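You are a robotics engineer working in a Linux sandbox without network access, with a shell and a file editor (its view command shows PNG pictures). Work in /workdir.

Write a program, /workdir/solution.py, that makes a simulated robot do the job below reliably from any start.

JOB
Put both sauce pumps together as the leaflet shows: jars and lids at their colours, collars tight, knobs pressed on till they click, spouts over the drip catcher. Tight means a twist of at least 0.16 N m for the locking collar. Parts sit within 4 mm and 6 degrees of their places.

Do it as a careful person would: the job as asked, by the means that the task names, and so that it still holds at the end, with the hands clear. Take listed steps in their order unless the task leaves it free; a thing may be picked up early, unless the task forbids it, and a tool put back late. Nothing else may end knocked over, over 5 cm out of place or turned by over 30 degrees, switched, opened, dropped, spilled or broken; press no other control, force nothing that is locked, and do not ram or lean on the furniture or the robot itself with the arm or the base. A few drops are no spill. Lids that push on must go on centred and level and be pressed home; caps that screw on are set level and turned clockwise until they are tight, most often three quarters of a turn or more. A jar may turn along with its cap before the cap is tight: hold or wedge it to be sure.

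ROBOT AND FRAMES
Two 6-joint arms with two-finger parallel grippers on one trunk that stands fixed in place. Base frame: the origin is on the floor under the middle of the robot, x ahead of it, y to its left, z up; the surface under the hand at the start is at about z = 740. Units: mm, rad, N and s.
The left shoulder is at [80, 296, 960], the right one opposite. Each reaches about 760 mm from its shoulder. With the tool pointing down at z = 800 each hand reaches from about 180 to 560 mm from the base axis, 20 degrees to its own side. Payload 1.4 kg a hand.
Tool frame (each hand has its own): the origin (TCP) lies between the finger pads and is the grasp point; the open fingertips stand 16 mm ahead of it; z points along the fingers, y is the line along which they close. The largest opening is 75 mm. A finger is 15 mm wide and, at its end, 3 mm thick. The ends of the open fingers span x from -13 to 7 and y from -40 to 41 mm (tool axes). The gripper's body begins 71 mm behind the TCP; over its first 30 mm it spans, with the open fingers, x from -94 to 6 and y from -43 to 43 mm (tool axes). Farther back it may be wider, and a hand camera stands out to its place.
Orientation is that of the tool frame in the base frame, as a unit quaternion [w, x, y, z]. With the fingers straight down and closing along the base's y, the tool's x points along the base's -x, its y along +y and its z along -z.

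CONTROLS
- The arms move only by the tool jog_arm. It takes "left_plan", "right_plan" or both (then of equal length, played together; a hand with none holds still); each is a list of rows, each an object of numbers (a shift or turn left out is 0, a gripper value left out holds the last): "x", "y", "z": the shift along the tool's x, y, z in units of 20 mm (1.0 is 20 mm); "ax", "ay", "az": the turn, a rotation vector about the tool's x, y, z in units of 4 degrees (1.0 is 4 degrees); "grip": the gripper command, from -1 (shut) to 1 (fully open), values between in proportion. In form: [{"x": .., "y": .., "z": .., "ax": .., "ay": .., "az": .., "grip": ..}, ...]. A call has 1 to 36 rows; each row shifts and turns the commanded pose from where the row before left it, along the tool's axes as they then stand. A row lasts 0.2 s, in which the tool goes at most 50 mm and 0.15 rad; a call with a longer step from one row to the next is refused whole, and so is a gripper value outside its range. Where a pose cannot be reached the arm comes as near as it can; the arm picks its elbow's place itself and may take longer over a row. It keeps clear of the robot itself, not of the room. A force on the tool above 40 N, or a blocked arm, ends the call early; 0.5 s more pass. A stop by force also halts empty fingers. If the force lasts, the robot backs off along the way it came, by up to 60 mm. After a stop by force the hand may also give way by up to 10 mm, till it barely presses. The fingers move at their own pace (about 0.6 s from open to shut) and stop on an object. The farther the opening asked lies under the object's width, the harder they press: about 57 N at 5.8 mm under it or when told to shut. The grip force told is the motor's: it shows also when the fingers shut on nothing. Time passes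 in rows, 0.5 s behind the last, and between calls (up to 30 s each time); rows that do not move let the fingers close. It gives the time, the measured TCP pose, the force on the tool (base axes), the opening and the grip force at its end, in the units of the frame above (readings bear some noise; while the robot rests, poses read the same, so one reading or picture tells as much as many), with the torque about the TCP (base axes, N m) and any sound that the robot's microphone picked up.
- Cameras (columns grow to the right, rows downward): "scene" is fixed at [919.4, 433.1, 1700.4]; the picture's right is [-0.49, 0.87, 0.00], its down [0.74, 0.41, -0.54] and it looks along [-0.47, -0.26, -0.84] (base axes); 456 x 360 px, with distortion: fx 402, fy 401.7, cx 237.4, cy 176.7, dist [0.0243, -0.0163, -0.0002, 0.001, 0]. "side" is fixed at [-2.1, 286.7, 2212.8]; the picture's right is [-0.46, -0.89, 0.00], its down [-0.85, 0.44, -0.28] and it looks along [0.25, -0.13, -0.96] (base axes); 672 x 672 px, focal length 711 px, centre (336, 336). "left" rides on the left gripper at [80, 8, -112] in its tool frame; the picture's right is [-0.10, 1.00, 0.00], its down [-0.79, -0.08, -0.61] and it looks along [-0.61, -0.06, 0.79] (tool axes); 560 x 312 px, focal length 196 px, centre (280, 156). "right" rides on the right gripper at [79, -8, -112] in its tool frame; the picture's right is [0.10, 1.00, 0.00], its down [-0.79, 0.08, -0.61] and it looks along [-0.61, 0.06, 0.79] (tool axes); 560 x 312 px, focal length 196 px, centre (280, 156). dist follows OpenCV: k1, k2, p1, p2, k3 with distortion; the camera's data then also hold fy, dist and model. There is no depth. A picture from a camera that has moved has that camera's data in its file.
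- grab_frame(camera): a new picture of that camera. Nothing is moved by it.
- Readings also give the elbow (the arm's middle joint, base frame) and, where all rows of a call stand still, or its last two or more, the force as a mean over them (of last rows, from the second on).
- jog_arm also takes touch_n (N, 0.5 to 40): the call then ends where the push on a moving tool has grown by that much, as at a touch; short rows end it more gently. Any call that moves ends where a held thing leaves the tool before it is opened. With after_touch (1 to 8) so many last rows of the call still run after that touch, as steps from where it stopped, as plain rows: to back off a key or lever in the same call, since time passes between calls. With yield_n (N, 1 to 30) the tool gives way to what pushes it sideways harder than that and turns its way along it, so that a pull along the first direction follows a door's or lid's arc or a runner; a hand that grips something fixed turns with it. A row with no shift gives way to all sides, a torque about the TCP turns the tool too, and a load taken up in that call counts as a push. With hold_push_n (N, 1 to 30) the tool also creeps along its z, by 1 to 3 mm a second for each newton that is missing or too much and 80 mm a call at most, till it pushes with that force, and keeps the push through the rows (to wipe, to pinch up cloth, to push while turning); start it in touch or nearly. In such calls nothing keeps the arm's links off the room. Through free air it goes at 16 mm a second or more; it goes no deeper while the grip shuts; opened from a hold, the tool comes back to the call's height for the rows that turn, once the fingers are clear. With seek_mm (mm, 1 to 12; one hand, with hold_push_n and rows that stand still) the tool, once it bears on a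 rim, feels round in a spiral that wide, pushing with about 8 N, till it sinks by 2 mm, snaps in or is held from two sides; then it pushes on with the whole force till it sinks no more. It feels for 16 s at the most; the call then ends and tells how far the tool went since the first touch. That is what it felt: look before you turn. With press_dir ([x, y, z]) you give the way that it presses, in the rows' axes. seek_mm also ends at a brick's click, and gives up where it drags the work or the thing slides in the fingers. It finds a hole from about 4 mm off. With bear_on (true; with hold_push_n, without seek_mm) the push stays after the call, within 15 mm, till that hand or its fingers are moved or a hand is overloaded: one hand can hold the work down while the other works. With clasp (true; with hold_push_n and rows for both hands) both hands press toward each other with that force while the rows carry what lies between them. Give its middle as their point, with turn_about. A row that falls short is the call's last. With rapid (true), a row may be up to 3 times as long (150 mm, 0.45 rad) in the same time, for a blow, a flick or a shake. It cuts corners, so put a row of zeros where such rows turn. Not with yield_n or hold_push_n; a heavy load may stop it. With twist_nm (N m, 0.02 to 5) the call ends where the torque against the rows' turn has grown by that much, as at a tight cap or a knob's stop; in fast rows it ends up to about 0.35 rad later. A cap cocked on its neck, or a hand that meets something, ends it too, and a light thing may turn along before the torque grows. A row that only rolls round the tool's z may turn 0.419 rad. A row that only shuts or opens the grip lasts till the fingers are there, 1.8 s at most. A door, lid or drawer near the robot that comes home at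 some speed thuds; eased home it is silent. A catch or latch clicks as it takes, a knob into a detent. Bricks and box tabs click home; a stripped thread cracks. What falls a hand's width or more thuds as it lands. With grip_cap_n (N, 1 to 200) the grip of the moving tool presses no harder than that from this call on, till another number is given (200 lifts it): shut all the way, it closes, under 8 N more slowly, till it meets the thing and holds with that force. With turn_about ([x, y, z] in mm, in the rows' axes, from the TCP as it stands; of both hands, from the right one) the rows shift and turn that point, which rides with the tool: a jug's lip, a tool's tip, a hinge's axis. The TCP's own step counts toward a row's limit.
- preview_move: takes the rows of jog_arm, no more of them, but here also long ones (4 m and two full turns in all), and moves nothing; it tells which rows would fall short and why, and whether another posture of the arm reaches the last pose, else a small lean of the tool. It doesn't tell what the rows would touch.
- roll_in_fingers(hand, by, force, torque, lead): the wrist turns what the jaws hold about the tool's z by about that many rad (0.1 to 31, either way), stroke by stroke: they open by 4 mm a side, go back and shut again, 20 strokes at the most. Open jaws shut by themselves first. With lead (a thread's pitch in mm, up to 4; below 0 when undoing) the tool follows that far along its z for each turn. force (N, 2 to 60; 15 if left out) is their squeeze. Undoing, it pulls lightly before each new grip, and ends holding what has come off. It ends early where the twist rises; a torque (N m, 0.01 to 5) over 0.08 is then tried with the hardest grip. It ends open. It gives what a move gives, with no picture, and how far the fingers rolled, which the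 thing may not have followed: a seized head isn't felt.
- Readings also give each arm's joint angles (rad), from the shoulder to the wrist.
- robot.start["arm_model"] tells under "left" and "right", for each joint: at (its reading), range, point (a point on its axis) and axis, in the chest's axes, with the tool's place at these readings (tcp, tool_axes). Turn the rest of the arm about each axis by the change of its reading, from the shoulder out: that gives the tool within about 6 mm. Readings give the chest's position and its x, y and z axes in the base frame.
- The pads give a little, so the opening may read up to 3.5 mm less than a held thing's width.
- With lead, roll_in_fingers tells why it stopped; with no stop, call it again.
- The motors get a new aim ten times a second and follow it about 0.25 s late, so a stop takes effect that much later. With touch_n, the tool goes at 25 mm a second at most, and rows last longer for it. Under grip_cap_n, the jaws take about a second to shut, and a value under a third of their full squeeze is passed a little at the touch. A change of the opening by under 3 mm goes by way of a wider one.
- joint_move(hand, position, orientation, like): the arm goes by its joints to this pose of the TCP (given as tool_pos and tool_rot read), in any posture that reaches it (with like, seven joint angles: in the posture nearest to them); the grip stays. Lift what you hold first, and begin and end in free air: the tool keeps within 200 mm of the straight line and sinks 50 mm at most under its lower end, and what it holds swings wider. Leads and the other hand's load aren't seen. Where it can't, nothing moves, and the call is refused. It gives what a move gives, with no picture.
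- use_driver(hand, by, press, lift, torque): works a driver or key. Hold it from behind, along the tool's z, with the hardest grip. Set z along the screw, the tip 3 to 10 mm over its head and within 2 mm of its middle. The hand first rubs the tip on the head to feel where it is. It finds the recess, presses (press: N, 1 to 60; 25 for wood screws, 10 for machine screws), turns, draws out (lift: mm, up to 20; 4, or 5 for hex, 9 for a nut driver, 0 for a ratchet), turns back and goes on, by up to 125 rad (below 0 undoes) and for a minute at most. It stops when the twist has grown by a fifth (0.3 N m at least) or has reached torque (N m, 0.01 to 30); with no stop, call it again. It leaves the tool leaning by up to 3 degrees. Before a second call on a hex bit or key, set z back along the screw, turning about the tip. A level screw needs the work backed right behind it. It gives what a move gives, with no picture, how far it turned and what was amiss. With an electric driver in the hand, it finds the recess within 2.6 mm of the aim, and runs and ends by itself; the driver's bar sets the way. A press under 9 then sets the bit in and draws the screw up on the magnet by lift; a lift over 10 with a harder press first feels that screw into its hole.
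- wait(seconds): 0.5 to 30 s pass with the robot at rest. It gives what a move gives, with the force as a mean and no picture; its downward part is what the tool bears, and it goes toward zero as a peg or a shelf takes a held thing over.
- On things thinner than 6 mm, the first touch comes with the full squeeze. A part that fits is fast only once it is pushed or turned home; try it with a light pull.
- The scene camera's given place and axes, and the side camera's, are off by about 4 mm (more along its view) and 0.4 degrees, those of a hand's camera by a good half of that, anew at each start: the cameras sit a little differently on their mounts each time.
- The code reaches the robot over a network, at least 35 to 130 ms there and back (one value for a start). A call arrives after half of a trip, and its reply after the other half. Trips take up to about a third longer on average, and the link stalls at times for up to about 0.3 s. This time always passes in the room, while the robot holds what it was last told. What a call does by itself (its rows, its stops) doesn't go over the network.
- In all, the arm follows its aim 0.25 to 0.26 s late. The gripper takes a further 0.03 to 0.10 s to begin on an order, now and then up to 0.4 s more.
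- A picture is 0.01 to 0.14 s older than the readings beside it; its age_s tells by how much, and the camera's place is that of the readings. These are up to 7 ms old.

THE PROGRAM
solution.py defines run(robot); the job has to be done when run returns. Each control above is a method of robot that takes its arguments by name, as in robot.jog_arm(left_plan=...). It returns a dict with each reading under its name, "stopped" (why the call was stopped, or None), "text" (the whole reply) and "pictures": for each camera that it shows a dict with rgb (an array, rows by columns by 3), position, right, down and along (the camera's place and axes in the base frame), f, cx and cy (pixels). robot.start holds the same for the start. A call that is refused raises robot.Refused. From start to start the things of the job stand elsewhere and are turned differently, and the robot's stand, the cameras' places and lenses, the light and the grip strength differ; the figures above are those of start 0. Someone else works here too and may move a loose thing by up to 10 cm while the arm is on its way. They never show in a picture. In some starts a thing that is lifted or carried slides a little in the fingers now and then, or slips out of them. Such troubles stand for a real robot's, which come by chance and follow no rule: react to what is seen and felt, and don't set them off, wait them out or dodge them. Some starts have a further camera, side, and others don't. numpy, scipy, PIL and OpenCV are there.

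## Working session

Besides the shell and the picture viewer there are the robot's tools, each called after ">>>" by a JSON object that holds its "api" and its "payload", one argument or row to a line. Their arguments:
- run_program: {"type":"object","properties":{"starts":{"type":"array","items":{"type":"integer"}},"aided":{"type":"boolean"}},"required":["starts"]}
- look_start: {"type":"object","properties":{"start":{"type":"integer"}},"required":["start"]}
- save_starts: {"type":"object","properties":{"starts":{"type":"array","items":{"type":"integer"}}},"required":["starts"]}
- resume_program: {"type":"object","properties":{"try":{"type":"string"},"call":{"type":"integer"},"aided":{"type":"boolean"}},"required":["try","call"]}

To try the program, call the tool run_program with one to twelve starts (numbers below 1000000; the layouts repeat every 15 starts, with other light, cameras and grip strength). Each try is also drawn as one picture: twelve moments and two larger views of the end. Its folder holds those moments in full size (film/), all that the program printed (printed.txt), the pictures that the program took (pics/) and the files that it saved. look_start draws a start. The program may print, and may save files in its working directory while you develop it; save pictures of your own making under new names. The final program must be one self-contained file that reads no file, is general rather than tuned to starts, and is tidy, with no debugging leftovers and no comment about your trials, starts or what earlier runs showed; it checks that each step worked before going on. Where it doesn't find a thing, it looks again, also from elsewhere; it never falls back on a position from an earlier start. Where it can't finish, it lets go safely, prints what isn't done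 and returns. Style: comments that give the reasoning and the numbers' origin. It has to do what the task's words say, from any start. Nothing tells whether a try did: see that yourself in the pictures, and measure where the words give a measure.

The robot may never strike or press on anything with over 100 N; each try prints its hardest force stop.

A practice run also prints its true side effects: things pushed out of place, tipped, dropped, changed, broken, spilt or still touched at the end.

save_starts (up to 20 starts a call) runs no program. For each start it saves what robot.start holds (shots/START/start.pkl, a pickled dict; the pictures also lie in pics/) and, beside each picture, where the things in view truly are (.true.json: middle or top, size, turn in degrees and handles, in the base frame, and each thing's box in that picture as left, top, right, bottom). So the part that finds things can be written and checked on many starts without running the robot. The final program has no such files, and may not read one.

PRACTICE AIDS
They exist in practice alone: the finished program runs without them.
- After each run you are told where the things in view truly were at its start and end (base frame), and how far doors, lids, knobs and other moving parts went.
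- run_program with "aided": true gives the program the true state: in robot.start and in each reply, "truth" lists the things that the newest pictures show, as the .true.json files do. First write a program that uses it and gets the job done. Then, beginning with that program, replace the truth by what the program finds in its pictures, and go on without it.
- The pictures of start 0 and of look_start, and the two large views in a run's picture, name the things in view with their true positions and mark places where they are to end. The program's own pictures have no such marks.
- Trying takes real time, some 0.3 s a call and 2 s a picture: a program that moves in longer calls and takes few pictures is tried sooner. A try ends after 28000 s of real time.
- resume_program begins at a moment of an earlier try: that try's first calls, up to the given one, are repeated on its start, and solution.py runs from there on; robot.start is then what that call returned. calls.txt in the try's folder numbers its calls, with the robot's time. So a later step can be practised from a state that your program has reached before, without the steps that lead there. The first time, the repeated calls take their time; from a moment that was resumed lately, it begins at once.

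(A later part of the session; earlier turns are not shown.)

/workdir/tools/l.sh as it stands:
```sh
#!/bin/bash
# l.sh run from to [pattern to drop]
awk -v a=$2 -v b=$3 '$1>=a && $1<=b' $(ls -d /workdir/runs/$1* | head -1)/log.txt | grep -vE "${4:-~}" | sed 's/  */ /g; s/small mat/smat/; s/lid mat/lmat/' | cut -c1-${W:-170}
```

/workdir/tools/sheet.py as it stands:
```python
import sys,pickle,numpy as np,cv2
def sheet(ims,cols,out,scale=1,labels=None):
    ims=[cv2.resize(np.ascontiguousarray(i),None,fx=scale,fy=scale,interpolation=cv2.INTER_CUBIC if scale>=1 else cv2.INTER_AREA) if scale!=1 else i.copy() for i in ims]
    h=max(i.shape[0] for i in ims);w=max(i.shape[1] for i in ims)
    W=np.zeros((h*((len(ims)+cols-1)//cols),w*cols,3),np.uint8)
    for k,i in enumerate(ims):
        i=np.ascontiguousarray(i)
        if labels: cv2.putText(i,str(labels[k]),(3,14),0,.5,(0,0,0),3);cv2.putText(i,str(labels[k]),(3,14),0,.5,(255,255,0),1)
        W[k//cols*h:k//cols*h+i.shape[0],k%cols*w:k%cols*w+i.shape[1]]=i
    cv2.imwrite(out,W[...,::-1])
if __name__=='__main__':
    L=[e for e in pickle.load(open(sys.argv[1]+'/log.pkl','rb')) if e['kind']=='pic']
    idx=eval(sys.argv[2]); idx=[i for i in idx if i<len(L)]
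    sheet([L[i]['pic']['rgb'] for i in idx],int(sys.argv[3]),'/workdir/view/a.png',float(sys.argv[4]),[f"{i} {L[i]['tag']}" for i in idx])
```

View /workdir/view/a.png

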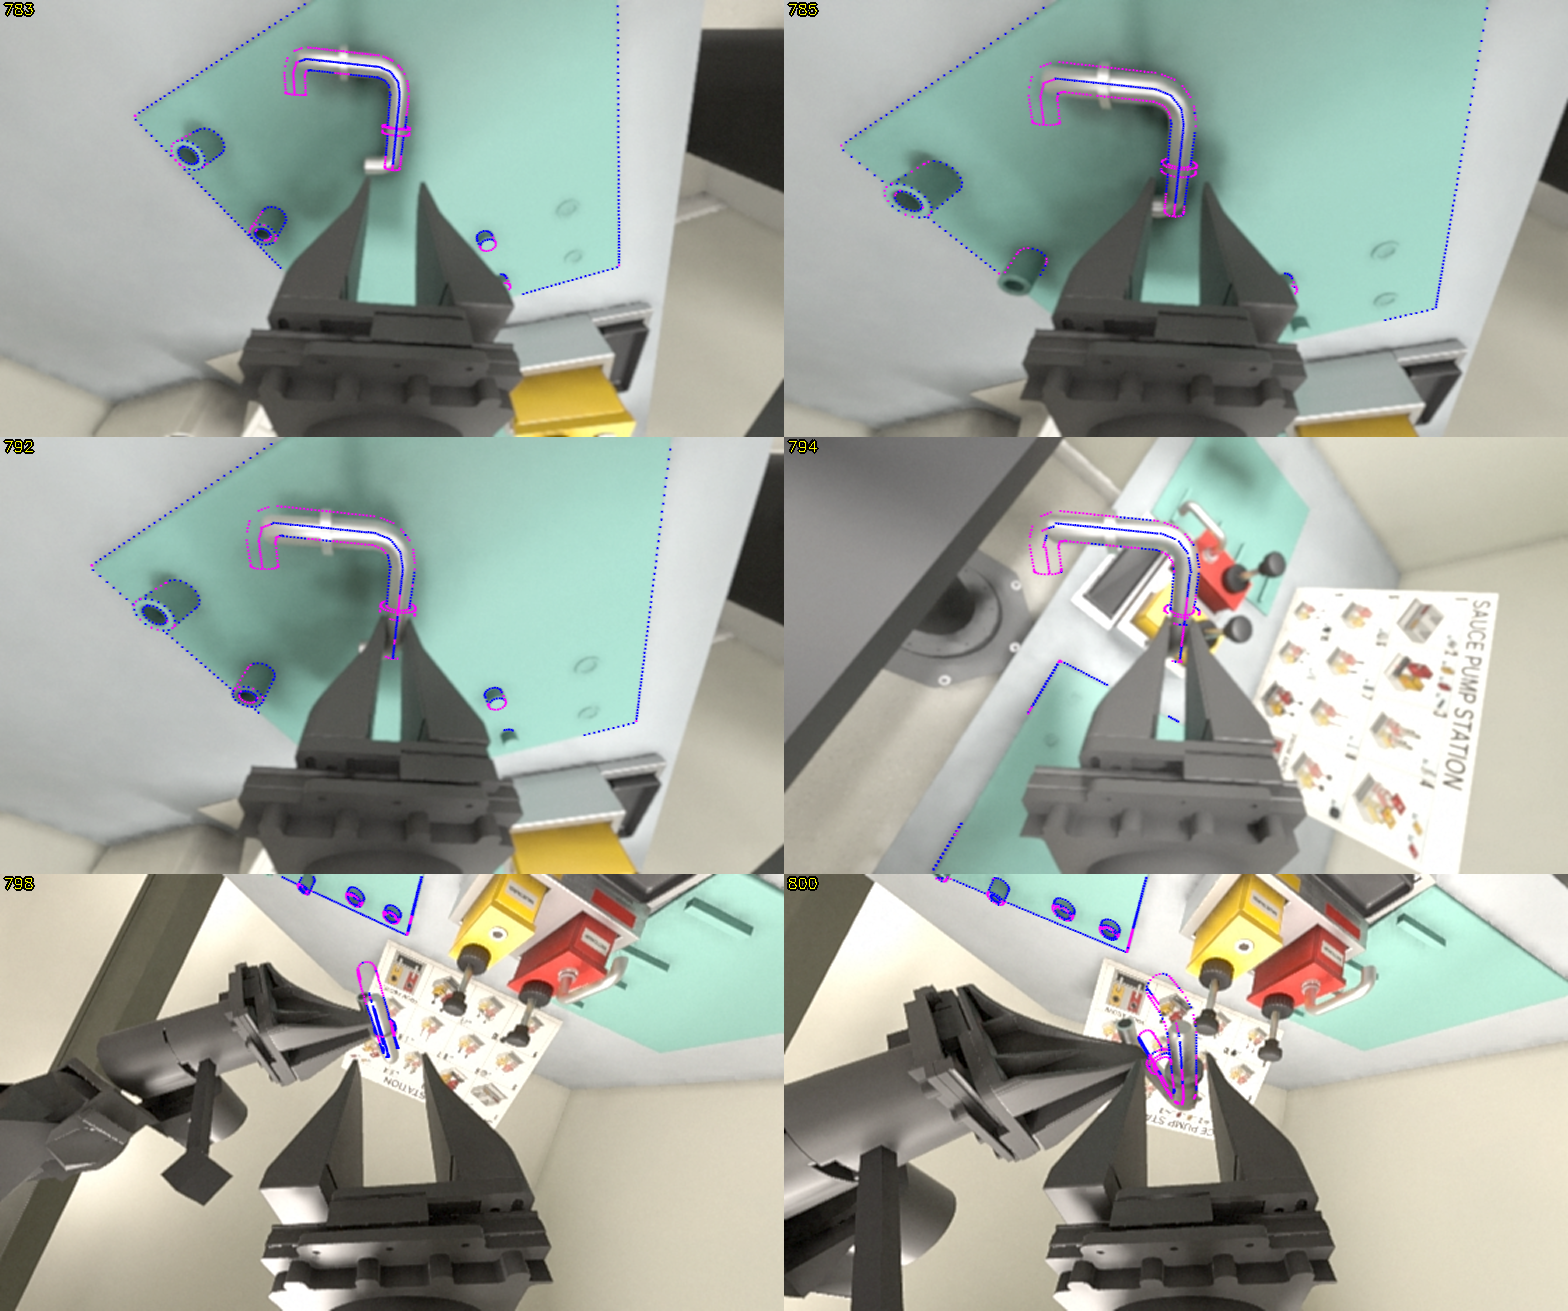

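```bash
cd /workdir; cat src/find.py
```

```text
# ---------------------------------------------------------------- finding things

def silhouette(picture, kind, T, grow):
    """The pixels that a part at T (in the picture's frame) covers, and so many mm round them."""
    mask = np.zeros(picture.covered.shape, np.uint8)
    p = apply(T, kind.cloud)
    p = p[p[:, 2] > 40]
    uv = np.rint(picture.project(p)).astype(int)
    inside = (uv >= 0).all(1) & (uv < [picture.width, picture.height]).all(1)
    size = np.ceil((kind.step / 2 + grow) * picture.f / p[:, 2]).astype(int)
    for n in np.unique(size[inside]):
        dots = np.zeros_like(mask)
        dots[tuple(uv[inside & (size == n)].T[::-1])] = 1
        mask |= cv2.dilate(dots, cv2.getStructuringElement(cv2.MORPH_ELLIPSE, (2 * n + 1, 2 * n + 1)))
    return mask > 0


class Finder:
    """Finds parts in the pictures that the world holds. Tints, summed over all pictures on a map of the table, propose
    places; there the parts' edges are fitted in several pictures at once. What is found is masked out."""

    CELL = 4.0

    def __init__(self, world, low=(120, -620), high=(850, 850)):
        self.world, self.pictures = world, list(world.pictures)
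        self.cells = np.stack(np.meshgrid(*[np.arange(a, b, self.CELL) for a, b in zip(low, high)], indexing='ij'), -1)
        self.explained = {picture: picture.covered.copy() for picture in self.pictures}

    def heat(self, tint, height, size):
        """How much of the tint the pictures show at that height over each cell, on average over size mm."""
        xy = self.cells.reshape(-1, 2)
        points = np.column_stack([xy, self.world.ground(xy) + height])
        total, weight = np.zeros((2, len(xy)))
        for picture in self.pictures:
            p = apply(inv(picture.T), points)
            at = np.flatnonzero(picture.shows(p))
            u, v = np.rint(picture.project(p[at])).astype(int).T
            w = ~self.explained[picture][v, u] * (300 / np.linalg.norm(p[at], axis=1)) ** 3
            total[at] += w * picture.tint(tint)[v, u]
            weight[at] += w
        total, weight = [cv2.GaussianBlur(a.reshape(self.cells.shape[:2]), (0, 0), size / self.CELL) for a in (total, weight)]
        return total / (weight + 0.25)

    def explain(self, thing):
        for picture in self.pictures:
            T = self.world.in_camera(picture, thing)
            if thing.kind.tint == 'green':  # things lie on the mats, so only their edges are accounted for
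                lines, edges = np.zeros(picture.covered.shape + (2,), np.uint8), Edges(picture, thing.shape, T, most=9999)
                u, v = np.rint(edges.uv).astype(int).T
                lines[v, u, (np.abs(edges.p[:, :2]).max(1) > 149).astype(int)] = 1
                holders, border = cv2.dilate(lines, np.ones((7, 7))).transpose(2, 0, 1) > 0
                self.explained[picture] |= holders | border & picture.straight()  # a ball may lie right on the border
            else:
                self.explained[picture] |= silhouette(picture, thing.kind, T, 2.0)

    def views(self, shape, T, most):
        """The nearest pictures that show a shape at T unhidden, as a fit takes them."""
        probes = apply(T, shape.middle + 0.3 * (shape.high - shape.low) * np.vstack([np.eye(3), -np.eye(3)]))
        ranked = []
        for picture in self.pictures:
            C = inv(picture.T)
            p = apply(C, probes)
            ok = picture.shows(p)
            if ok.sum() >= 3:
                u, v = np.rint(picture.project(p[ok])).astype(int).T
                ranked.append((((~self.explained[picture][v, u]).sum() + 1) / np.linalg.norm(p.mean(0)) ** 2, picture, C))
        ranked.sort(key=lambda r: -r[0])
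        return [(picture, C, self.world.in_the_way(picture, shape, C @ T)) for _, picture, C in ranked[:most]]

    def scan(self, kind, rest, period, spot, reach):
        """The best few poses of a part that rests in that way within reach of the spot, by a coarse match of edges."""
        shape, found = kind.shape, []
        base = frame((*spot, self.world.ground(spot[None])[0]))
        views = self.views(shape, base @ rest, 3)
        stride = 30 if shape.radius < 100 else 15
        shifts = np.linspace(-reach, reach, 2 * min(10, math.ceil(reach / 2.5)) + 1)
        grid = np.stack(np.meshgrid(shifts, shifts, np.radians([-stride / 3, 0, stride / 3] if period else [0])), -1).reshape(-1, 3)
        moves = np.zeros((len(grid), 6))
        moves[:, [0, 1, 5]] = grid
        for yaw in range(0, period or 1, stride):
            U = frame(R=rot_z(yaw)) @ rest
            edges = [e for picture, C, others in views for e in cues(picture, shape, C @ base @ U, others, 70)]
            if edges:
                worth = agreement(edges, moves @ adjoint(inv(U)).T, 1.4 if shape.radius < 35 else 2.8)
                found.append((worth.max(), nudge(base, moves[worth.argmax()]) @ U))
        return [T for _, T in sorted(found, key=lambda f: -f[0])[:2]]

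    def settle(self, kind, T):
        """Fits a part from a rough resting pose."""
        T = self.world.grounded(kind, T)
        return Fit(self.views(kind.shape, T, 4), kind.shape, T, self.world.resting(kind, T, 4.0, 7.0), 700)

    def adopt(self, kind, T):
        """Adds a part to the world, and lets every picture have its say on it."""
        thing = self.world.add(kind, T, self.world.resting(kind, T, 3.0, 3.0))
        for picture in self.pictures:
            self.world.study(picture, [thing])
        self.explain(thing)
        if kind.name == 'spout' and tilt_of(T) > 135:
            thing.rise += 18  # out of its holder

    def find_mats(self):
        """The two green mats come first: they are large enough to be fitted while the arms' errors are still unknown.
        Each is the square that covers the most green; the one with the small parts' holders is on the right."""
        green, side = np.minimum(self.heat('green', MAT, 4) * 2, 1).astype(np.float32), round(300 / self.CELL)
        found = []
        for _ in range(2):
            best = (0,)
            for yaw in range(-20, 21, 2):
                turn = cv2.getRotationMatrix2D((side * 0.7, side * 0.7), -yaw, 1)
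                turn[:, 2] += turn[:, :2] @ [side * 0.2, side * 0.2]
                square = cv2.warpAffine(np.ones((side, side), np.float32), turn, (round(side * 1.4) | 1,) * 2)
                covered = cv2.filter2D(green, -1, square, borderType=cv2.BORDER_CONSTANT)
                at = np.unravel_index(covered.argmax(), covered.shape)
                best = max(best, (covered[at], *self.cells[at], -yaw))
            if best[0] < 0.2 * side ** 2:
                return
            found.append(frame((*best[1:3], TABLE), rot_z(best[3] - 90)))
            green[np.abs(self.cells - best[1:3]).max(-1) < 190] = 0
        for name, T in zip(('small mat', 'lid mat'), sorted(found, key=lambda T: T[1, 3])):
            self.world.add(KINDS[name], T, variances([15, 15, 0.2], [0.05, 0.05, 4]))
        # The pictures that show most of a mat go first, and narrow down where the others have to search.
        pairs = [(picture, mat) for picture in self.pictures for mat in self.world.mats()]
        for _ in range(2):
            shown = {(p, m): Edges(p, m.shape, self.world.in_camera(p, m), most=9999).weight.sum() for p, m in pairs}
            pairs = [(p, m) for p, m in sorted(pairs, key=shown.get, reverse=True)
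                     if shown[p, m] > 80 and not self.world.study(p, [m])[m].good]
        for mat in self.world.mats():
            self.explain(mat)

    def plausible(self, kind, fit):
        """Whether a fit shows enough edges, has the part's tint, and takes up no room that another thing has."""
        if fit.score < kind.least_score:
            return False
        cloud = apply(fit.T, kind.cloud[::3])
        if any((t.shape.distance(apply(inv(t.T), cloud)) < 1).mean() > 0.15 for t in self.world.things
               if t.kind.tint != 'green' and kind.name != 'stand'):
            return False
        shares = []
        for picture, C, _ in fit.views:
            mask = silhouette(picture, kind, C @ fit.T, -1.0) & ~self.explained[picture]
            shares.append((picture.tint(kind.tint)[mask].sum(), mask.sum()))
        tinted, whole = np.sum(shares, 0)
        trace('      tint', round(tinted / max(whole, 1), 2))
        return tinted > (0.15 if kind.name in ('leaflet', 'stand', 'body') else 0.4) * max(whole, 20)

    def best(self, kind, poses):
        """The best plausible fit from those rough poses, as a list of one or none."""
        fits = sorted((self.settle(kind, T) for T in poses), key=lambda fit: -fit.score)
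        trace('   ', kind.name, [(*apply(f.T, kind.shape.middle)[:2].round().astype(int).tolist(), round(180 - tilt_of(f.T)), round(f.score, 2)) for f in fits[:4]])
        return next(([fit] for fit in fits if self.plausible(kind, fit)), [])

    def best_near(self, kind, rests, spot, reach):
        return self.best(kind, [T for rest, period in rests for T in
                                self.scan(kind, shifted(rest, -apply(rest, kind.shape.middle) * [1, 1, 0]), period, spot, reach)])

    def missing(self, kind):
        return len(self.world.named(kind.name)) < kind.count

    def candidates(self, kind, rests):
        """Fits at the most promising places: in the kind's holders, and where its tint stands alone and is not accounted for."""
        for x, y in kind.holders if rests is kind.rests else ():
            spot = apply(self.world.mats()[0].T, (x, y, 0))[:2]
            yield from self.best(kind, self.scan(kind, LEVEL, 0 if kind.round else 360, spot, 2.5))
        size, untried, known = kind.shape.radius * 0.35, self.world.on_table(self.cells, 6), None
        for leaflet in self.world.named('leaflet'):  # nothing can be fetched from under it or behind it
            across, behind = ((self.cells - leaflet.T[:2, 3]) @ np.array([leaflet.T[:2, 0], unit(leaflet.T[:2, 1])]).T).transpose(2, 0, 1)
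            untried &= (np.abs(across) > 225) | (behind < -68)
        for _ in range((24 if kind.shape.radius < 30 else 12) if rests else 0):
            if known != len(self.world.things):
                known, heat = len(self.world.things), self.heat(kind.tint, np.clip(apply(rests[0][0], kind.shape.middle)[2], 8, 50), size)
                heat -= 0.7 * cv2.GaussianBlur(heat, (0, 0), (2 * size + 20) / self.CELL)
            if (heat * untried).max() > 0.08:
                spot = self.cells[np.unravel_index((heat * untried).argmax(), heat.shape)]
                trace(spot, round((heat * untried).max(), 2))
                untried &= np.linalg.norm(self.cells - spot, axis=-1) > max(1.5 * size, 20)
                yield from self.best_near(kind, rests, spot, min(0.55 * kind.shape.radius + 4, 60))

    def find(self, kind):
        """Looks for the missing parts of a kind: as they usually rest, and then as they may have fallen. A clear fit
        is taken at once, a weak one only if no other spot has a better."""
        def trust(fit):
            return fit.score - 0.15 * self.world.missed(kind, fit.T)

        def take(fit):
            if self.missing(kind) and self.plausible(kind, fit):
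                if fit.score < 0.55 or kind.round:  # it may lie another way up
                    fit = max([fit] + self.best_near(kind, likely, apply(fit.T, kind.shape.middle)[:2], 12), key=trust)
                self.adopt(kind, fit.T)

        weak, likely = [], kind.rests + (kind.falls if self.world.missed(kind) else [])
        for rests in (kind.rests, kind.falls):
            for fit in self.candidates(kind, rests) if self.missing(kind) else ():
                weak.append(fit)
                if trust(fit) > kind.least_score + 0.12:
                    take(weak.pop())
                if not self.missing(kind):
                    return
            for fit in sorted(weak, key=trust, reverse=True):
                if rests is kind.falls or trust(fit) > kind.least_score + 0.05:
                    take(fit)

    def marks(self, T):
        """How much the colour marks of a stand at T show red on the left and yellow on the right, less the opposite."""
        patch = np.array([(x, -30.6, z) for x in range(26, 75, 6) for z in (37, 40, 43)])
        seen = []
        for side in (-1, 1):
            shown = []
            for picture in self.pictures:
                C = inv(picture.T) @ T
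                p = apply(C, patch * [side, 1, 1])
                if inv(C)[1, 3] < -30 - 0.2 * inv(C)[2, 3] and picture.shows(p).all():
                    u, v = np.rint(picture.project(p)).astype(int).T
                    shown.append(side * (picture.tint('yellow') - picture.tint('red'))[v, u].mean())
            seen.append(max(shown, key=abs, default=0))
        return sum(seen) / 2

    def find_stand(self):
        """The stand is too smooth to show on the map, so the gap between the mats is searched, and then farther out.
        Its pockets look the same from both ends, but only its front has the colour marks."""
        kind, middle, fits = KINDS['stand'], np.mean([mat.T[:2, 3] for mat in self.world.mats()], 0), []
        for aside in (0, -110, 110):
            for ahead in (-100, 10, 120):
                poses = self.scan(kind, LEVEL, 360, middle + [ahead, aside], 60)
                for fit in self.best(kind, poses):
                    fits += [fit] + self.best(kind, [fit.T @ frame((0, 2 * POCKET_Y, 0), rot_z(180))])
            trace('marks', [(round(f.score, 2), round(self.marks(f.T), 2)) for f in fits])
            fits = [fit for fit in fits if abs(self.marks(fit.T)) > 0.12]
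            if fits:
                fit = max(fits, key=lambda fit: fit.score)
                self.world.red_side = -np.sign(self.marks(fit.T))
                return fit
        return None

    def review(self):
        """Fits the things that are known already, and forgets the loose ones that the pictures no longer show."""
        world = self.world
        for thing in [t for t in world.things if t.lost]:
            world.remove(thing)
        for thing in sorted(world.things, key=lambda t: (t.kind.tint != 'green', -t.shape.radius)):
            if thing.name not in FIXED and not thing.parent:
                fit = self.settle(thing.kind, thing.T)
                trace('review', thing.name, fit.score, fit.count)
                if fit.count and fit.score < thing.kind.least_score + 0.04:
                    if len(world.family(thing)) == 1:
                        world.remove(thing)
                        continue
                    fit = self.find_stand() or fit
                world.move(thing, fit.T, world.resting(thing.kind, fit.T, 2.0, 2.0))
            for picture in self.pictures:
                world.study(picture, [thing])
            self.explain(thing)

    def find_all(self):
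        """The kinds are looked for from the plainest to the faintest, so that no part is taken for a smaller one."""
        world = self.world
        if world.mats():
            self.review()
        else:
            self.find_mats()
        if not world.mats():
            raise Trouble('the mats are not to be seen')
        for picture in self.pictures:
            rays = picture.rays(np.dstack(np.mgrid[:picture.height, :picture.width][::-1])) @ picture.T[:3, :3].T
            floor = picture.T[:2, 3] + rays[..., :2] * (TABLE - picture.T[2, 3]) / np.minimum(rays[..., 2:], -1e-3)
            self.explained[picture] |= ~world.on_table(floor, 5)
        for kind in KINDS.values():
            if kind.name == 'leaflet' and self.missing(kind):  # it stands behind the gap between the mats
                for fit in self.best_near(kind, kind.rests, np.mean([mat.T[:2, 3] for mat in world.mats()], 0) + [240, 0], 60):
                    self.adopt(kind, fit.T)
            if kind.name == 'stand' and self.missing(kind):
                for fit in filter(None, [self.find_stand()]):
                    self.adopt(kind, fit.T)
            if kind.name not in FIXED + ('stand',):
                self.find(kind)
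```

```bash
cd /workdir; cat src/view.py; cat tools/state.py; ls tools
```

```text
# ---------------------------------------------------------------- pictures and edge fitting

GAMMA = 1.5


def lookup(image, uv):
    """Bilinear samples of a float image at points of any array shape (..., 2)."""
    flat = np.ascontiguousarray(uv, np.float32).reshape(-1, uv.shape[-2], 2)
    out = cv2.remap(image, flat, None, cv2.INTER_LINEAR, borderMode=cv2.BORDER_REPLICATE)
    return out.reshape(uv.shape[:-1] + image.shape[2:])


def ramp(value, low, high):
    return np.clip((value - low) / (high - low), 0, 1).astype(np.float32)


def camera_pose(data):
    return frame(data['position'], nearest_rotation(np.array([data['right'], data['down'], data['along']]).T))


class Picture(Node):
    """One picture of a hand camera, with its edges."""

    def __init__(self, data):
        self.rgb = np.asarray(data['rgb'])
        self.f = float(data['f'])
        self.centre = np.array([data['cx'] - 0.5, data['cy'] - 0.5])  # pixel indices count from the first one's middle
        super().__init__(camera_pose(data))
        self.height, self.width = self.rgb.shape[:2]
        self.covered = np.zeros(self.rgb.shape[:2], bool)
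        # Edges are placed on the light's own scale, where blur is even-handed, and then scaled by the brightness
        # round about, so that the edges of black parts count as well.
        level = self.rgb.astype(np.float32) / 128 + 0.03
        tone = cv2.GaussianBlur(level ** GAMMA, (0, 0), 0.6)
        gain = 64 / GAMMA * cv2.GaussianBlur(tone, (0, 0), 4) ** (0.5 / GAMMA - 1)
        self.gx = cv2.Scharr(tone, cv2.CV_32F, 1, 0, scale=1 / 32) * gain
        self.gy = cv2.Scharr(tone, cv2.CV_32F, 0, 1, scale=1 / 32) * gain
        self.fields, self.tints = {}, {}

    def project(self, p):
        return p[..., :2] / np.maximum(p[..., 2:], 1.0) * self.f + self.centre

    def rays(self, uv):
        xy = (np.asarray(uv, float) - self.centre) / self.f
        return np.concatenate([xy, np.ones(xy.shape[:-1] + (1,))], -1)

    def shows(self, p, border=2):
        uv = self.project(p)
        ok = (p[:, 2] > 20) & (uv.min(1) > border) & (uv[:, 0] < self.width - 1 - border) & (uv[:, 1] < self.height - 1 - border)
        at = np.rint(uv[ok]).astype(int)
        ok[ok] = ~self.covered[at[:, 1], at[:, 0]]
        return ok

    def field(self, blur):
        """Thin edges as (cos, sin) of twice their normal's angle. Clutter of all directions averages to zero in it."""
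        if not self.fields:
            xx, yy, xy = [(a * b).sum(2) / 3 for a, b in ((self.gx, self.gx), (self.gy, self.gy), (self.gx, self.gy))]
            strength = np.sqrt(xx + yy)
            thin = np.maximum(strength - cv2.GaussianBlur(strength, (0, 0), 1.6) - 0.15, 0)
            scale = thin / (thin + 1.2) / (xx + yy + 1e-6) * ~self.covered
            self.fields[0] = np.dstack([(xx - yy) * scale, 2 * xy * scale]).astype(np.float32)
        if blur not in self.fields:
            self.fields[blur] = cv2.GaussianBlur(self.fields[0], (0, 0), blur) * np.float32(math.hypot(1, blur / 0.8))
        return self.fields[blur]

    def straight(self):
        """Where the edges round a pixel all run one way."""
        field = self.field(0)
        return np.linalg.norm(cv2.GaussianBlur(field, (0, 0), 2.5), axis=2) >= 0.7 * cv2.GaussianBlur(np.linalg.norm(field, axis=2), (0, 0), 2.5)

    def tint(self, name, blur=0):
        """How much each pixel has a tint, from 0 to 1. Steel and white parts are like the table in hue, so 'grey' is
        whatever is busy or black, and 'bright' is a narrow band that is lighter than what lies round it."""
        tints = self.tints
        if not tints:
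            r, g, b = cv2.GaussianBlur(self.rgb, (0, 0), 0.8).astype(np.float32).transpose(2, 0, 1) + 8
            top = np.maximum(np.maximum(r, g), b)
            tints['red', 0] = ramp((r - np.maximum(g, b)) / top, 0.3, 0.5)
            tints['yellow', 0] = ramp((np.minimum(r, g) - b) / top, 0.3, 0.45)
            tints['green', 0] = ramp((g - r) / top, 0.15, 0.27) * ramp((g - b) / top, -0.1, -0.03)
            plain = 1 - cv2.dilate(np.maximum(tints['red', 0], tints['yellow', 0]), np.ones((5, 5)))
            tints['black', 0] = ramp(top / np.percentile(top[~self.covered], 55), 0.72, 0.5) * plain
            # The green channel is used, where the mat is about as light as the table.
            busy = cv2.GaussianBlur(np.hypot(self.gx[..., 1], self.gy[..., 1]), (0, 0), 1.5)
            tints['grey', 0] = np.maximum(ramp(busy, 1.3, 4) * plain, tints['black', 0])
            tints['dark', 0] = (tints['grey', 0] + tints['black', 0]) / 2  # a black top may shine
            floor = cv2.morphologyEx(g, cv2.MORPH_OPEN, cv2.getStructuringElement(cv2.MORPH_ELLIPSE, (13, 13)))
            tints['bright', 0] = ramp(g / floor, 1.05, 1.6) * plain
        if (name, blur) not in tints:
            tints[name, blur] = cv2.GaussianBlur(tints[name, 0], (0, 0), blur)
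        return tints[name, blur]


class Edges:
    """The edges of a shape that a picture should show if the shape has the pose T in the camera's frame."""

    def __init__(self, picture, shape, T, others=(), most=500):
        self.picture = picture
        eye = inv(T)[:3, 3]
        p, t = shape.outline(eye)
        ok = picture.shows(apply(T, p))
        ok[ok] = shape.visible(p[ok], eye)
        for other, U in others:
            if ok.any():
                ok[ok] = ~other.blocks(apply(inv(U) @ T, p[ok]), inv(U)[:3, 3], 0.3)
        self.index = np.flatnonzero(ok)
        self.slack = shape.slack * picture.f / np.linalg.norm(eye)
        if len(self.index) > most:
            self.index = self.index[np.linspace(0, len(self.index) - 1, most).astype(int)]
        self.p, self.t = p[self.index], t[self.index]
        self.place(T)

    def place(self, T):
        """Sets the pixels, their normals, their weights and how they move with a nudge of T."""
        pic, R = self.picture, T[:3, :3]
        c = apply(T, self.p)
        z = np.maximum(c[:, 2], 1.0)
        D = np.zeros((len(c), 2, 3))
        D[:, 0, 0] = D[:, 1, 1] = pic.f / z
        D[:, :, 2] = -pic.f * c[:, :2] / z[:, None] ** 2
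        D = D @ R
        self.uv = pic.project(c)
        self.J = np.concatenate([D, np.cross(self.p[:, None, :], D)], 2)
        d = np.einsum('nij,nj->ni', D, self.t)
        length = np.linalg.norm(d, axis=1) + 1e-9
        self.normal = np.stack([-d[:, 1], d[:, 0]], 1) / length[:, None]
        self.across = np.einsum('ni,nij->nj', self.normal, self.J)
        self.weight = np.minimum(length * z / pic.f, 1.0)  # an edge seen end-on counts for little
        self.double = np.stack([self.normal[:, 0] ** 2 - self.normal[:, 1] ** 2, 2 * self.normal.prod(1)], 1)

    def moved(self, steps):
        return (np.float32(steps) @ np.float32(self.J.reshape(-1, 6).T)).reshape(len(steps), -1, 2) + np.float32(self.uv)

    def scores(self, steps, blur):
        """Summed agreement with the picture's edges after each of the nudges."""
        seen = lookup(self.picture.field(blur), self.moved(steps))
        return seen.reshape(len(steps), -1) @ (self.double * self.weight[:, None]).ravel().astype(np.float32)

    def territory(self):
        """How far each point may look to either side before an edge belongs to a parallel neighbour."""
        n, uv = self.normal.astype(np.float32), self.uv.astype(np.float32)
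        t = n[:, ::-1] * np.float32([1, -1])
        across, along = n @ uv.T - (n * uv).sum(1)[:, None], t @ uv.T - (t * uv).sum(1)[:, None]
        near = (np.abs(along) < np.minimum(3 * np.abs(across), 4)) & (np.abs(n @ n.T) > 0.9) & (np.abs(across) > 0.8)
        return (np.where(near & (across < 0), across / 2, -99).max(1), np.where(near & (across > 0), across / 2, 99).min(1))

    def match(self, reach, territory=None):
        """For each point the offset (pixels along its normal) of the best edge within reach, and that edge's worth."""
        s = np.arange(-reach - 1, reach + 1.01, 0.5)
        at = self.uv[:, None, :] + s[None, :, None] * self.normal[:, None, :]
        gx, gy = lookup(self.picture.gx, at), lookup(self.picture.gy, at)
        nx, ny = self.normal[:, 0, None, None], self.normal[:, 1, None, None]
        across = np.sqrt(((gx * nx + gy * ny) ** 2).mean(2))
        whole = np.sqrt((gx * gx + gy * gy).mean(2)) + 1e-6
        mid = across[:, 1:-1]
        peak = (mid >= across[:, :-2]) & (mid > across[:, 2:])
        if territory is not None:
            peak &= (s[1:-1] > territory[0][:, None] - 0.25) & (s[1:-1] < territory[1][:, None] + 0.25)
        worth = peak * mid ** 2 / (mid ** 2 + 6) * (mid / whole[:, 1:-1]) ** 6
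        k = (worth * mid ** 0.3 * np.exp(-0.5 * (s[1:-1] / reach * 1.5) ** 2)).argmax(1)
        n = np.arange(len(k))
        a, b, c = across[n, k], across[n, k + 1], across[n, k + 2]
        return s[k + 1] + 0.25 * np.clip((a - c) / np.minimum(a - 2 * b + c, -1e-6), -1, 1), worth[n, k]


class Core(Edges):
    """Points inside a see-through shape, where the picture should be busy. They guide the search and no more."""

    tint = 'grey'

    def __init__(self, picture, points, along, T, others):
        ok = picture.shows(apply(T, points))
        for other, U in others:
            ok[ok] = ~other.blocks(apply(inv(U) @ T, points[ok]), inv(U)[:3, 3], 0.3)
        self.picture, self.p, self.t = picture, points[ok], along[ok]
        self.place(T)

    def scores(self, steps, blur):
        return lookup(self.picture.tint(self.tint, max(blur, 1.4)), self.moved(steps)) @ np.float32(self.weight)


class Gleam(Core):
    """The bright band along a polished tube. The tube's outline mirrors the table and is hard to see, but the
    ceiling is mirrored where the surface faces half way between the eye and straight up."""

    tint = 'bright'

    def __init__(self, picture, points, along, radius, T, others):
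        to_eye = inv(T)[:3, 3] - points
        up = (picture.T @ T)[2, :3]
        facing = to_eye / np.linalg.norm(to_eye, axis=1, keepdims=True) + up
        facing -= (facing * along).sum(1, keepdims=True) * along
        lit = (np.abs(along @ up) < 0.75) & (np.linalg.norm(facing, axis=1) > 0.3)
        points = points + radius * facing / (np.linalg.norm(facing, axis=1, keepdims=True) + 1e-9)
        super().__init__(picture, points[lit], along[lit], T, others)
        self.width = radius * picture.f / np.linalg.norm(to_eye, axis=1).mean()
        self.slack = 0.04 * self.width ** 2  # from close by the outline is the better guide

    def match(self, reach, territory=None):
        s = np.arange(-reach - 0.5, reach + 0.51, 0.5)
        wide = np.arange(-math.ceil(reach + 1.6 * self.width), math.ceil(reach + 1.6 * self.width) + 0.1, 0.5)
        light = lookup(np.float32(self.picture.rgb[..., 1]), self.uv[:, None] + wide[:, None] * self.normal[:, None]) + 8
        inner, outer = [np.exp(-0.5 * ((wide[:, None] - s) / (k * self.width)) ** 2) for k in (0.35, 0.9)]
        rise = (light @ (inner / inner.sum(0))) / (light @ (outer / outer.sum(0))) - 1
        k, n = rise[:, 1:-1].argmax(1), np.arange(len(rise))
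        a, b, c = rise[n, k], rise[n, k + 1], rise[n, k + 2]
        worth = (b >= np.maximum(a, c)) * ramp(b, 0.02, 0.12)
        return s[k + 1] + 0.25 * np.clip((a - c) / np.minimum(a - 2 * b + c, -1e-6), -1, 1), worth


class Glint(Gleam):
    """The same on a polished ball, where the lamps make one bright spot. It tells of all directions alike."""

    def __init__(self, picture, radius, T, others):
        eye = inv(T)[:3, 3]
        first = unit(np.cross(eye, [0.31, 0.83, 0.07]))
        along = np.array([rot(unit(eye) * a) @ first for a in np.arange(16) * math.pi / 16])
        spot = radius * unit(unit(eye) + (picture.T @ T)[2, :3])
        Core.__init__(self, picture, np.tile(spot, (16, 1)), along, T, others)
        self.width = radius * picture.f / np.linalg.norm(eye)
        self.slack = 0.1 * self.width

    def match(self, reach, territory=None):
        grid = np.mgrid[-1:1:21j, -1:1:21j].reshape(2, -1).T
        grid = grid[np.linalg.norm(grid, axis=1) <= 1] * (0.5 * self.width + reach)
        light = lookup(np.float32(self.picture.rgb[..., 1]), self.uv[:1, None] + grid)[0] + 8
        rise = light / np.percentile(light, 40)
        weight = np.maximum(rise - (1 + rise.max()) / 2, 1e-6)
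        return self.normal @ (weight @ grid) / weight.sum(), np.full(len(self.p), ramp(rise.max(), 1.15, 1.5))


def cues(picture, shape, T, others, most):
    """All that one picture should show of a shape."""
    found = [Edges(picture, shape, T, others, most // 2 if shape.tube else most)]
    if shape.tube:
        found.append(Gleam(picture, *shape.tube, T, others))
    if shape.core:
        found.append(Core(picture, *shape.core, T, others))
    if shape.ball:
        found.append(Glint(picture, shape.ball, T, others))
    return [cue for cue in found if len(cue.p) >= 10]


class Fit:
    """Where a shape is, from a guess T and that guess's covariance. A view is a picture, the pose of T's frame in
    that camera's frame, and the other shapes with their poses there."""

    def __init__(self, views, shape, T, covariance, draws=1500):
        self.views, self.shape = views, shape
        self.T, self.score, self.count = T, 0.0, 0.0
        self.guess, self.prior = T, np.linalg.inv(covariance)
        self.search(covariance, draws)
        self.refine()

    def search(self, covariance, draws):
        """Coarse to fine: draw nudges, keep the best few, draw again round them, until they agree within a pixel."""
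        root = np.linalg.cholesky(covariance)
        random = np.random.default_rng(0)
        for _ in range(2):
            most = 160 if len(self.views) == 1 else 90
            edges = [e for picture, C, others in self.views for e in cues(picture, self.shape, C @ self.T, others, most)]
            if not edges:
                return
            offset = gap(self.guess, self.T)
            steps = random.standard_normal((draws, 6)) @ root.T
            steps[0] = 0
            across = np.vstack([e.across for e in edges])
            for round_ in range(7):
                scatter = math.sqrt(np.mean((across @ np.cov(steps.T) * across).sum(1)))
                if scatter < 0.6:
                    break
                blur = 0.7 if scatter < 2.5 else 1.4 if scatter < 7 else 2.8
                total = steps + offset
                worth = agreement(edges, steps, blur) - 0.003 * ((total @ self.prior) * total).sum(1)
                best = steps[np.argsort(-worth)[:24]]
                width = 0.4 * np.linalg.cholesky(np.cov(best.T) + 0.01 * np.cov(steps.T) + 1e-4 * covariance)
                steps = np.vstack([best, np.repeat(best, 16, 0) + random.standard_normal((384, 6)) @ width.T])
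                if round_ >= 3:
                    steps = np.vstack([best[:1], best[0] + 0.7 * (steps - steps.mean(0))])
            self.T = nudge(self.T, steps[0])
            if np.abs(across @ steps[0]).max() < 6:
                return
            root, draws = root * 0.35, 400

    def refine(self):
        """Least squares on the nearest edges, with less and less patience for those far off."""
        most = 500 if len(self.views) == 1 else 250
        self.seen = [(cue, C) for picture, C, others in self.views
                     for cue in cues(picture, self.shape, C @ self.T, others, most) if type(cue) is not Core]
        if not self.seen:
            return
        territory = [e.territory() for e, _ in self.seen]
        slack = np.hstack([np.full(len(e.p), e.slack) for e, _ in self.seen])
        for reach in (2.5, 2, 1.5, 1.5, 1.5):
            off, worth = np.hstack([e.match(reach + round(2 * e.slack) / 2, t if reach < 2.5 else None)
                                    for (e, _), t in zip(self.seen, territory)])
            A, weight = np.vstack([e.across for e, _ in self.seen]), np.hstack([e.weight for e, _ in self.seen])
            step = np.zeros(6)
            for _ in range(3):
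                w = weight * worth / (1 + ((off - A @ step) / (0.4 * reach + 1.5 * slack)) ** 2) ** 2
                # Neighbouring points err alike (bevels, blur), so a whole part is trusted like 40 points of 0.5 pixel.
                w *= min(0.4, 40 * len(self.views) / max(w.sum(), 1)) / (0.5 + slack) ** 2
                H, g = (A.T * w) @ A, (A.T * w) @ off
                step = np.linalg.solve(H + self.prior, g - self.prior @ gap(self.guess, self.T))
            self.T = nudge(self.T, step)
            for e, C in self.seen:
                e.place(C @ self.T)
        self.information, self.pull = H, g - H @ step
        self.found = worth * np.exp(-0.5 * ((off - A @ step) / (0.8 + slack)) ** 2)
        self.count = float(weight.sum())
        self.score = float(weight @ self.found) / self.count
        self.surprise = math.sqrt(gap(self.guess, self.T) @ self.prior @ gap(self.guess, self.T))


def agreement(edges, steps, blur):
    """Mean agreement of several pictures' edges with the shape's after each of the nudges."""
    return sum(e.scores(steps, blur) for e in edges) / sum(e.weight.sum() for e in edges)
"""from state import *; job=load('011',294)  -- offline access to a checkpoint"""
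import os,sys,glob,subprocess
os.environ['OMP_NUM_THREADS']='1'
_src=''.join(open(f'/workdir/src/{f}.py').read() for f in open('/workdir/src/ORDER').read().split())+open('/workdir/src/dev.py').read().replace("open('log.txt', 'w', buffering=1)","sys.stdout")
exec(compile(_src,'sol','exec'),globals())
open('/tmp/sol.py','w').write(_src)
class _R: start={}; Refused=Exception
PX=Proxy(_R)
def load(run,n):
    job=Load(open(sorted(glob.glob(f'/workdir/runs/{run}*/state_{n}.pkl'),key=len)[0],'rb')).load()
    for arm in job.world.arms.values(): arm.__dict__.setdefault("failures", []); arm.__dict__.setdefault("bumped", False)
    for t in job.world.things: t.__dict__.setdefault("lost", False); t.__dict__.setdefault("turned", 0)
    job.planner.__dict__.setdefault("slack", 0.0); job.planner.__dict__.setdefault("stopgaps", 0); job.planner.__dict__.setdefault("random", np.random.default_rng(0)); job.__dict__.setdefault("unconfirmed", []); job.__dict__.setdefault("draws", 0); job.world.__dict__.setdefault("misses", []); job.world.__dict__.setdefault("red_side", -1)
    return job
b0.py
balls.py
balls2.py
body.py
body2.py
body3.py
bun0.py
bun1.py
bun2.py
bun3.py
bun4.py
cand.py
cat2.py
dbg.py
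det0.py
det1.py
detall.sh
dims.py
err.py
fing0.py
fing1.py
fing2.py
fnd.py
kin0.py
l.sh
lag.py
lg.sh
lib.py
lk.py
looks.py
none.py
ortho.py
plan0.py
plan1.py
plan2.py
refine.py
reg0.py
replay.py
room0.py
rt.py
rt0.py
scores.py
sheet.py
showdet.py
sp1.py
state.py
stiff.py
sub.py
t1.py
t2.py
t_fit.py
t_kin.py
topple.py
tr.sh
two.sh
views.py
why.py
wide.py
wide2.py
zoom.py
zoomdet.py
```

```bash
cd /workdir; W=150 bash tools/l.sh 040_start63 636 735 | grep -vE 'sank|circled|press|over' | head -70; ls runs/040_start63/looks | sort -n | tail -30 | tr '\n' ' '; ls runs/040_start63 | head -80 | tr '\n' ' '
```

```text
 636 1037 << jog_arm {'heard': 'snap'}
 639 1041 HEARD {'snap'}
 639 1041 MARK 17 cpu 95
 639 1041 LEG spout [ 448.3 -149.3 760.5] right False True 5.00 10.80
 642 1046 fit smat:0.48/352/s2.9 spout:0.05/284/s0.7!
 643 1046 fit smat:0.48/350/s0.7 spout:0.13/113/s3.8!
 643 1046 TROUBLE the spout was lost from sight
 643 1046 MARK 17 cpu 97
 682 1098 FOUND in 10 missing [] loose stand(359,141)t0 spout(569,-274)t72 spout(465,-241)t99
 682 1098 MARK 17 cpu 108
 682 1098 LEG spout [ 429. -212.9 762.9] right False True 4.70 10.80
 685 1112 fit smat:0.53/315/s1.6 spout:0.47/244/s0.7
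 685 1112 change [-0.1 -0.1 0.2][ 1.1 -0.6 0.1]
 686 1115 at [ 0. -0.3 0.8]
 687 1115 fit smat:0.54/251/s1.2 spout:0.36/207/s0.6
 687 1115 seen [-0. -0.1 1. ]
 687 1115 settled [-0. -0.1 1. ]
 688 1116 width 9.90 10.80 52.20
 690 1117 fit smat:0.52/300/s0.6 spout:0.55/146/s0.8
 690 1117 in hand [-0.7 0. -0.9][ 0.1 0.5 -0. ]
 692 1122 fit smat:0.00/0! spout:0.57/140/s0.6
 695 1129 fit smat:0.52/452/s0.9 spout:0.58/276/s1.9
 695 1129 change [-1.4 3.8 2.6][ 1.9 0.6 -0.1]
 696 1132 at [ 0.3 -0.4 -3.3]
 697 1132 fit smat:0.56/456/s0.9 spout:0.54/217/s0.7
 697 1132 seen [ 0.1 -0.9 -3.7]
 699 1135 settled [-1.2 -0.1 0. ]
 700 1136 width 10.90 11.80 51.90
 704 1144 fit smat:0.58/454/s1.2 spout:0.54/183/s0.8
 704 1144 in hand [-0.5 0.4 0.4][-0.4 0.3 -0.2]
 706 1150 fit lmat:0.52/433/s1.8 stand:0.61/377/s1.1 body:0.83/44/s0.3 red jar:0.54/30/s0.6 red lid:0.51/163/s1.2 spout:0.66/150/s1.0 plunger:0.00/0! 
 708 1152 fit lmat:0.53/432/s1.1 stand:0.58/384/s0.5 body:0.74/34/s0.2 red jar:0.51/30/s0.2 red lid:0.45/137/s1.2 spout:0.65/150/s0.4 plunger:0.00/0! 
 717 1164 HEARD set()
 718 1164 fit lmat:0.51/372/s1.3 stand:0.59/409/s0.5 body:0.00/0! red jar:0.63/37/s0.4 red lid:0.62/124/s0.7 spout:0.63/217/s1.8 plunger:0.60/29/s0.4 
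 718 1164 SITS 0.63 217.11 [ 0.5 -0.1 2.3][ 2.1 -0. -0.6]
 718 1164 MARK 18 cpu 113
 718 1164 LEG spout [ 613.7 -278.2 739.7] right False False 3.80 11.80
 722 1194 fit smat:0.57/411/s1.7 spout:0.47/327/s2.5
 722 1194 change [-1.7 -0.2 3.5][ 5.6 2.6 -0.8]
 723 1196 at [0.5 0.1 2. ]
 724 1196 fit smat:0.53/305/s1.2 spout:0.29/271/s0.7!
 724 1196 seen [ 0.6 -0.2 1.5]
 725 1198 settled [0.2 0.3 0.9]
 726 1199 width 10.70 11.80 51.80
 728 1200 fit smat:0.51/359/s0.6 spout:0.33/247/s1.8!
 729 1200 fit smat:0.52/359/s1.3 spout:0.35/243/s0.7
 729 1200 in hand [ 1.7 0.4 -0.6][2.6 2.1 1.8]
 731 1203 fit smat:0.49/353/s2.0 spout:0.42/242/s2.5
 733 1206 down [-1.7 -0.3 3. ]
692.pkl 695.pkl 697.pkl 704.pkl 706.pkl 708.pkl 718.pkl 722.pkl 724.pkl 728.pkl 729.pkl 731.pkl 736.pkl 739.pkl 741.pkl 749.pkl 751.pkl 758.pkl 760.pkl 763.pkl 764.pkl 766.pkl 780.pkl 783.pkl 785.pkl 792.pkl 794.pkl 797.pkl 798.pkl 800.pkl calls.txt film film.png lags.txt log.txt looks pics printed.txt solution.py state_109.pkl state_127.pkl state_150.pkl state_166.pkl state_186.pkl state_205.pkl state_228.pkl state_246.pkl state_265.pkl state_282.pkl state_300.pkl state_320.pkl state_340.pkl state_358.pkl state_379.pkl state_396.pkl state_40.pkl state_419.pkl state_485.pkl state_504.pkl state_523.pkl state_569.pkl state_59.pkl state_592.pkl state_639.pkl state_643.pkl state_682.pkl state_718.pkl state_736.pkl state_746.pkl state_75.pkl state_773.pkl state_804.pkl state_87.pkl survey_40.pkl survey_682.pkl 
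```

```bash
cd /workdir; python3 tools/looks.py 040_start63 "[642,722,724,729,736,739]" 2 1.2; cat tools/fnd.py; cat tools/detall.sh; ls runs/*/survey_*.pkl | wc -l
```

```text
"""fnd.py run call kind x y z : rerun the finder on a saved survey, trace one kind, and crop all pictures round a point"""
from state import *
run,n,kind=sys.argv[1:4]; at=np.array([float(v) for v in sys.argv[4:7]])
W,truth=Load(open(glob.glob(f'/workdir/runs/{run}*/survey_{n}.pkl')[0],'rb')).load()
CONF['trace']=0; _f=Finder.find
def find(s,k):
    CONF['trace']=k.name==kind
    if k.name==kind and len(at):
        ims=[]
        for p in s.pictures:
            c=apply(inv(p.T),at[None])
            if p.shows(c)[0]:
                u,v=p.project(c)[0]; r=max(int(3*k.shape.radius*p.f/c[0,2]),14)
                get=lambda im: cv2.resize(cv2.getRectSubPix(im,(2*r,2*r),(u,v)),(200,200),interpolation=cv2.INTER_CUBIC)
                t=(255*p.tint(k.tint)).astype(np.uint8); b=(255*p.tint('bright')).astype(np.uint8)
                im=np.vstack([get(p.rgb),get(np.dstack([t,b,np.uint8(s.explained[p])*200]))]); cv2.putText(im,f'{p.arm.hand[0]} {np.linalg.norm(c):.0f}',(3,15),0,.5,(255,0,0),2); ims.append((np.linalg.norm(c),im))
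        ims=[im for _,im in sorted(ims,key=lambda a:a[0])[:8]]
        cv2.imwrite('/workdir/view/a.png',np.hstack(ims)[...,::-1])
        print('direct'); s.best_near(k,k.rests,at[:2],8); print('search')
    _f(s,k); CONF['trace']=0
Finder.find=find
Finder(W).find_all()
cd /workdir; export OMP_NUM_THREADS=1
python tools/det1.py "range(0,13,2)" d > /tmp/d0.txt 2>&1 & python tools/det1.py "range(1,13,2)" d >/tmp/d1.txt 2>&1; wait; grep -hE "^00|Error" /tmp/d0.txt /tmp/d1.txt
253
```

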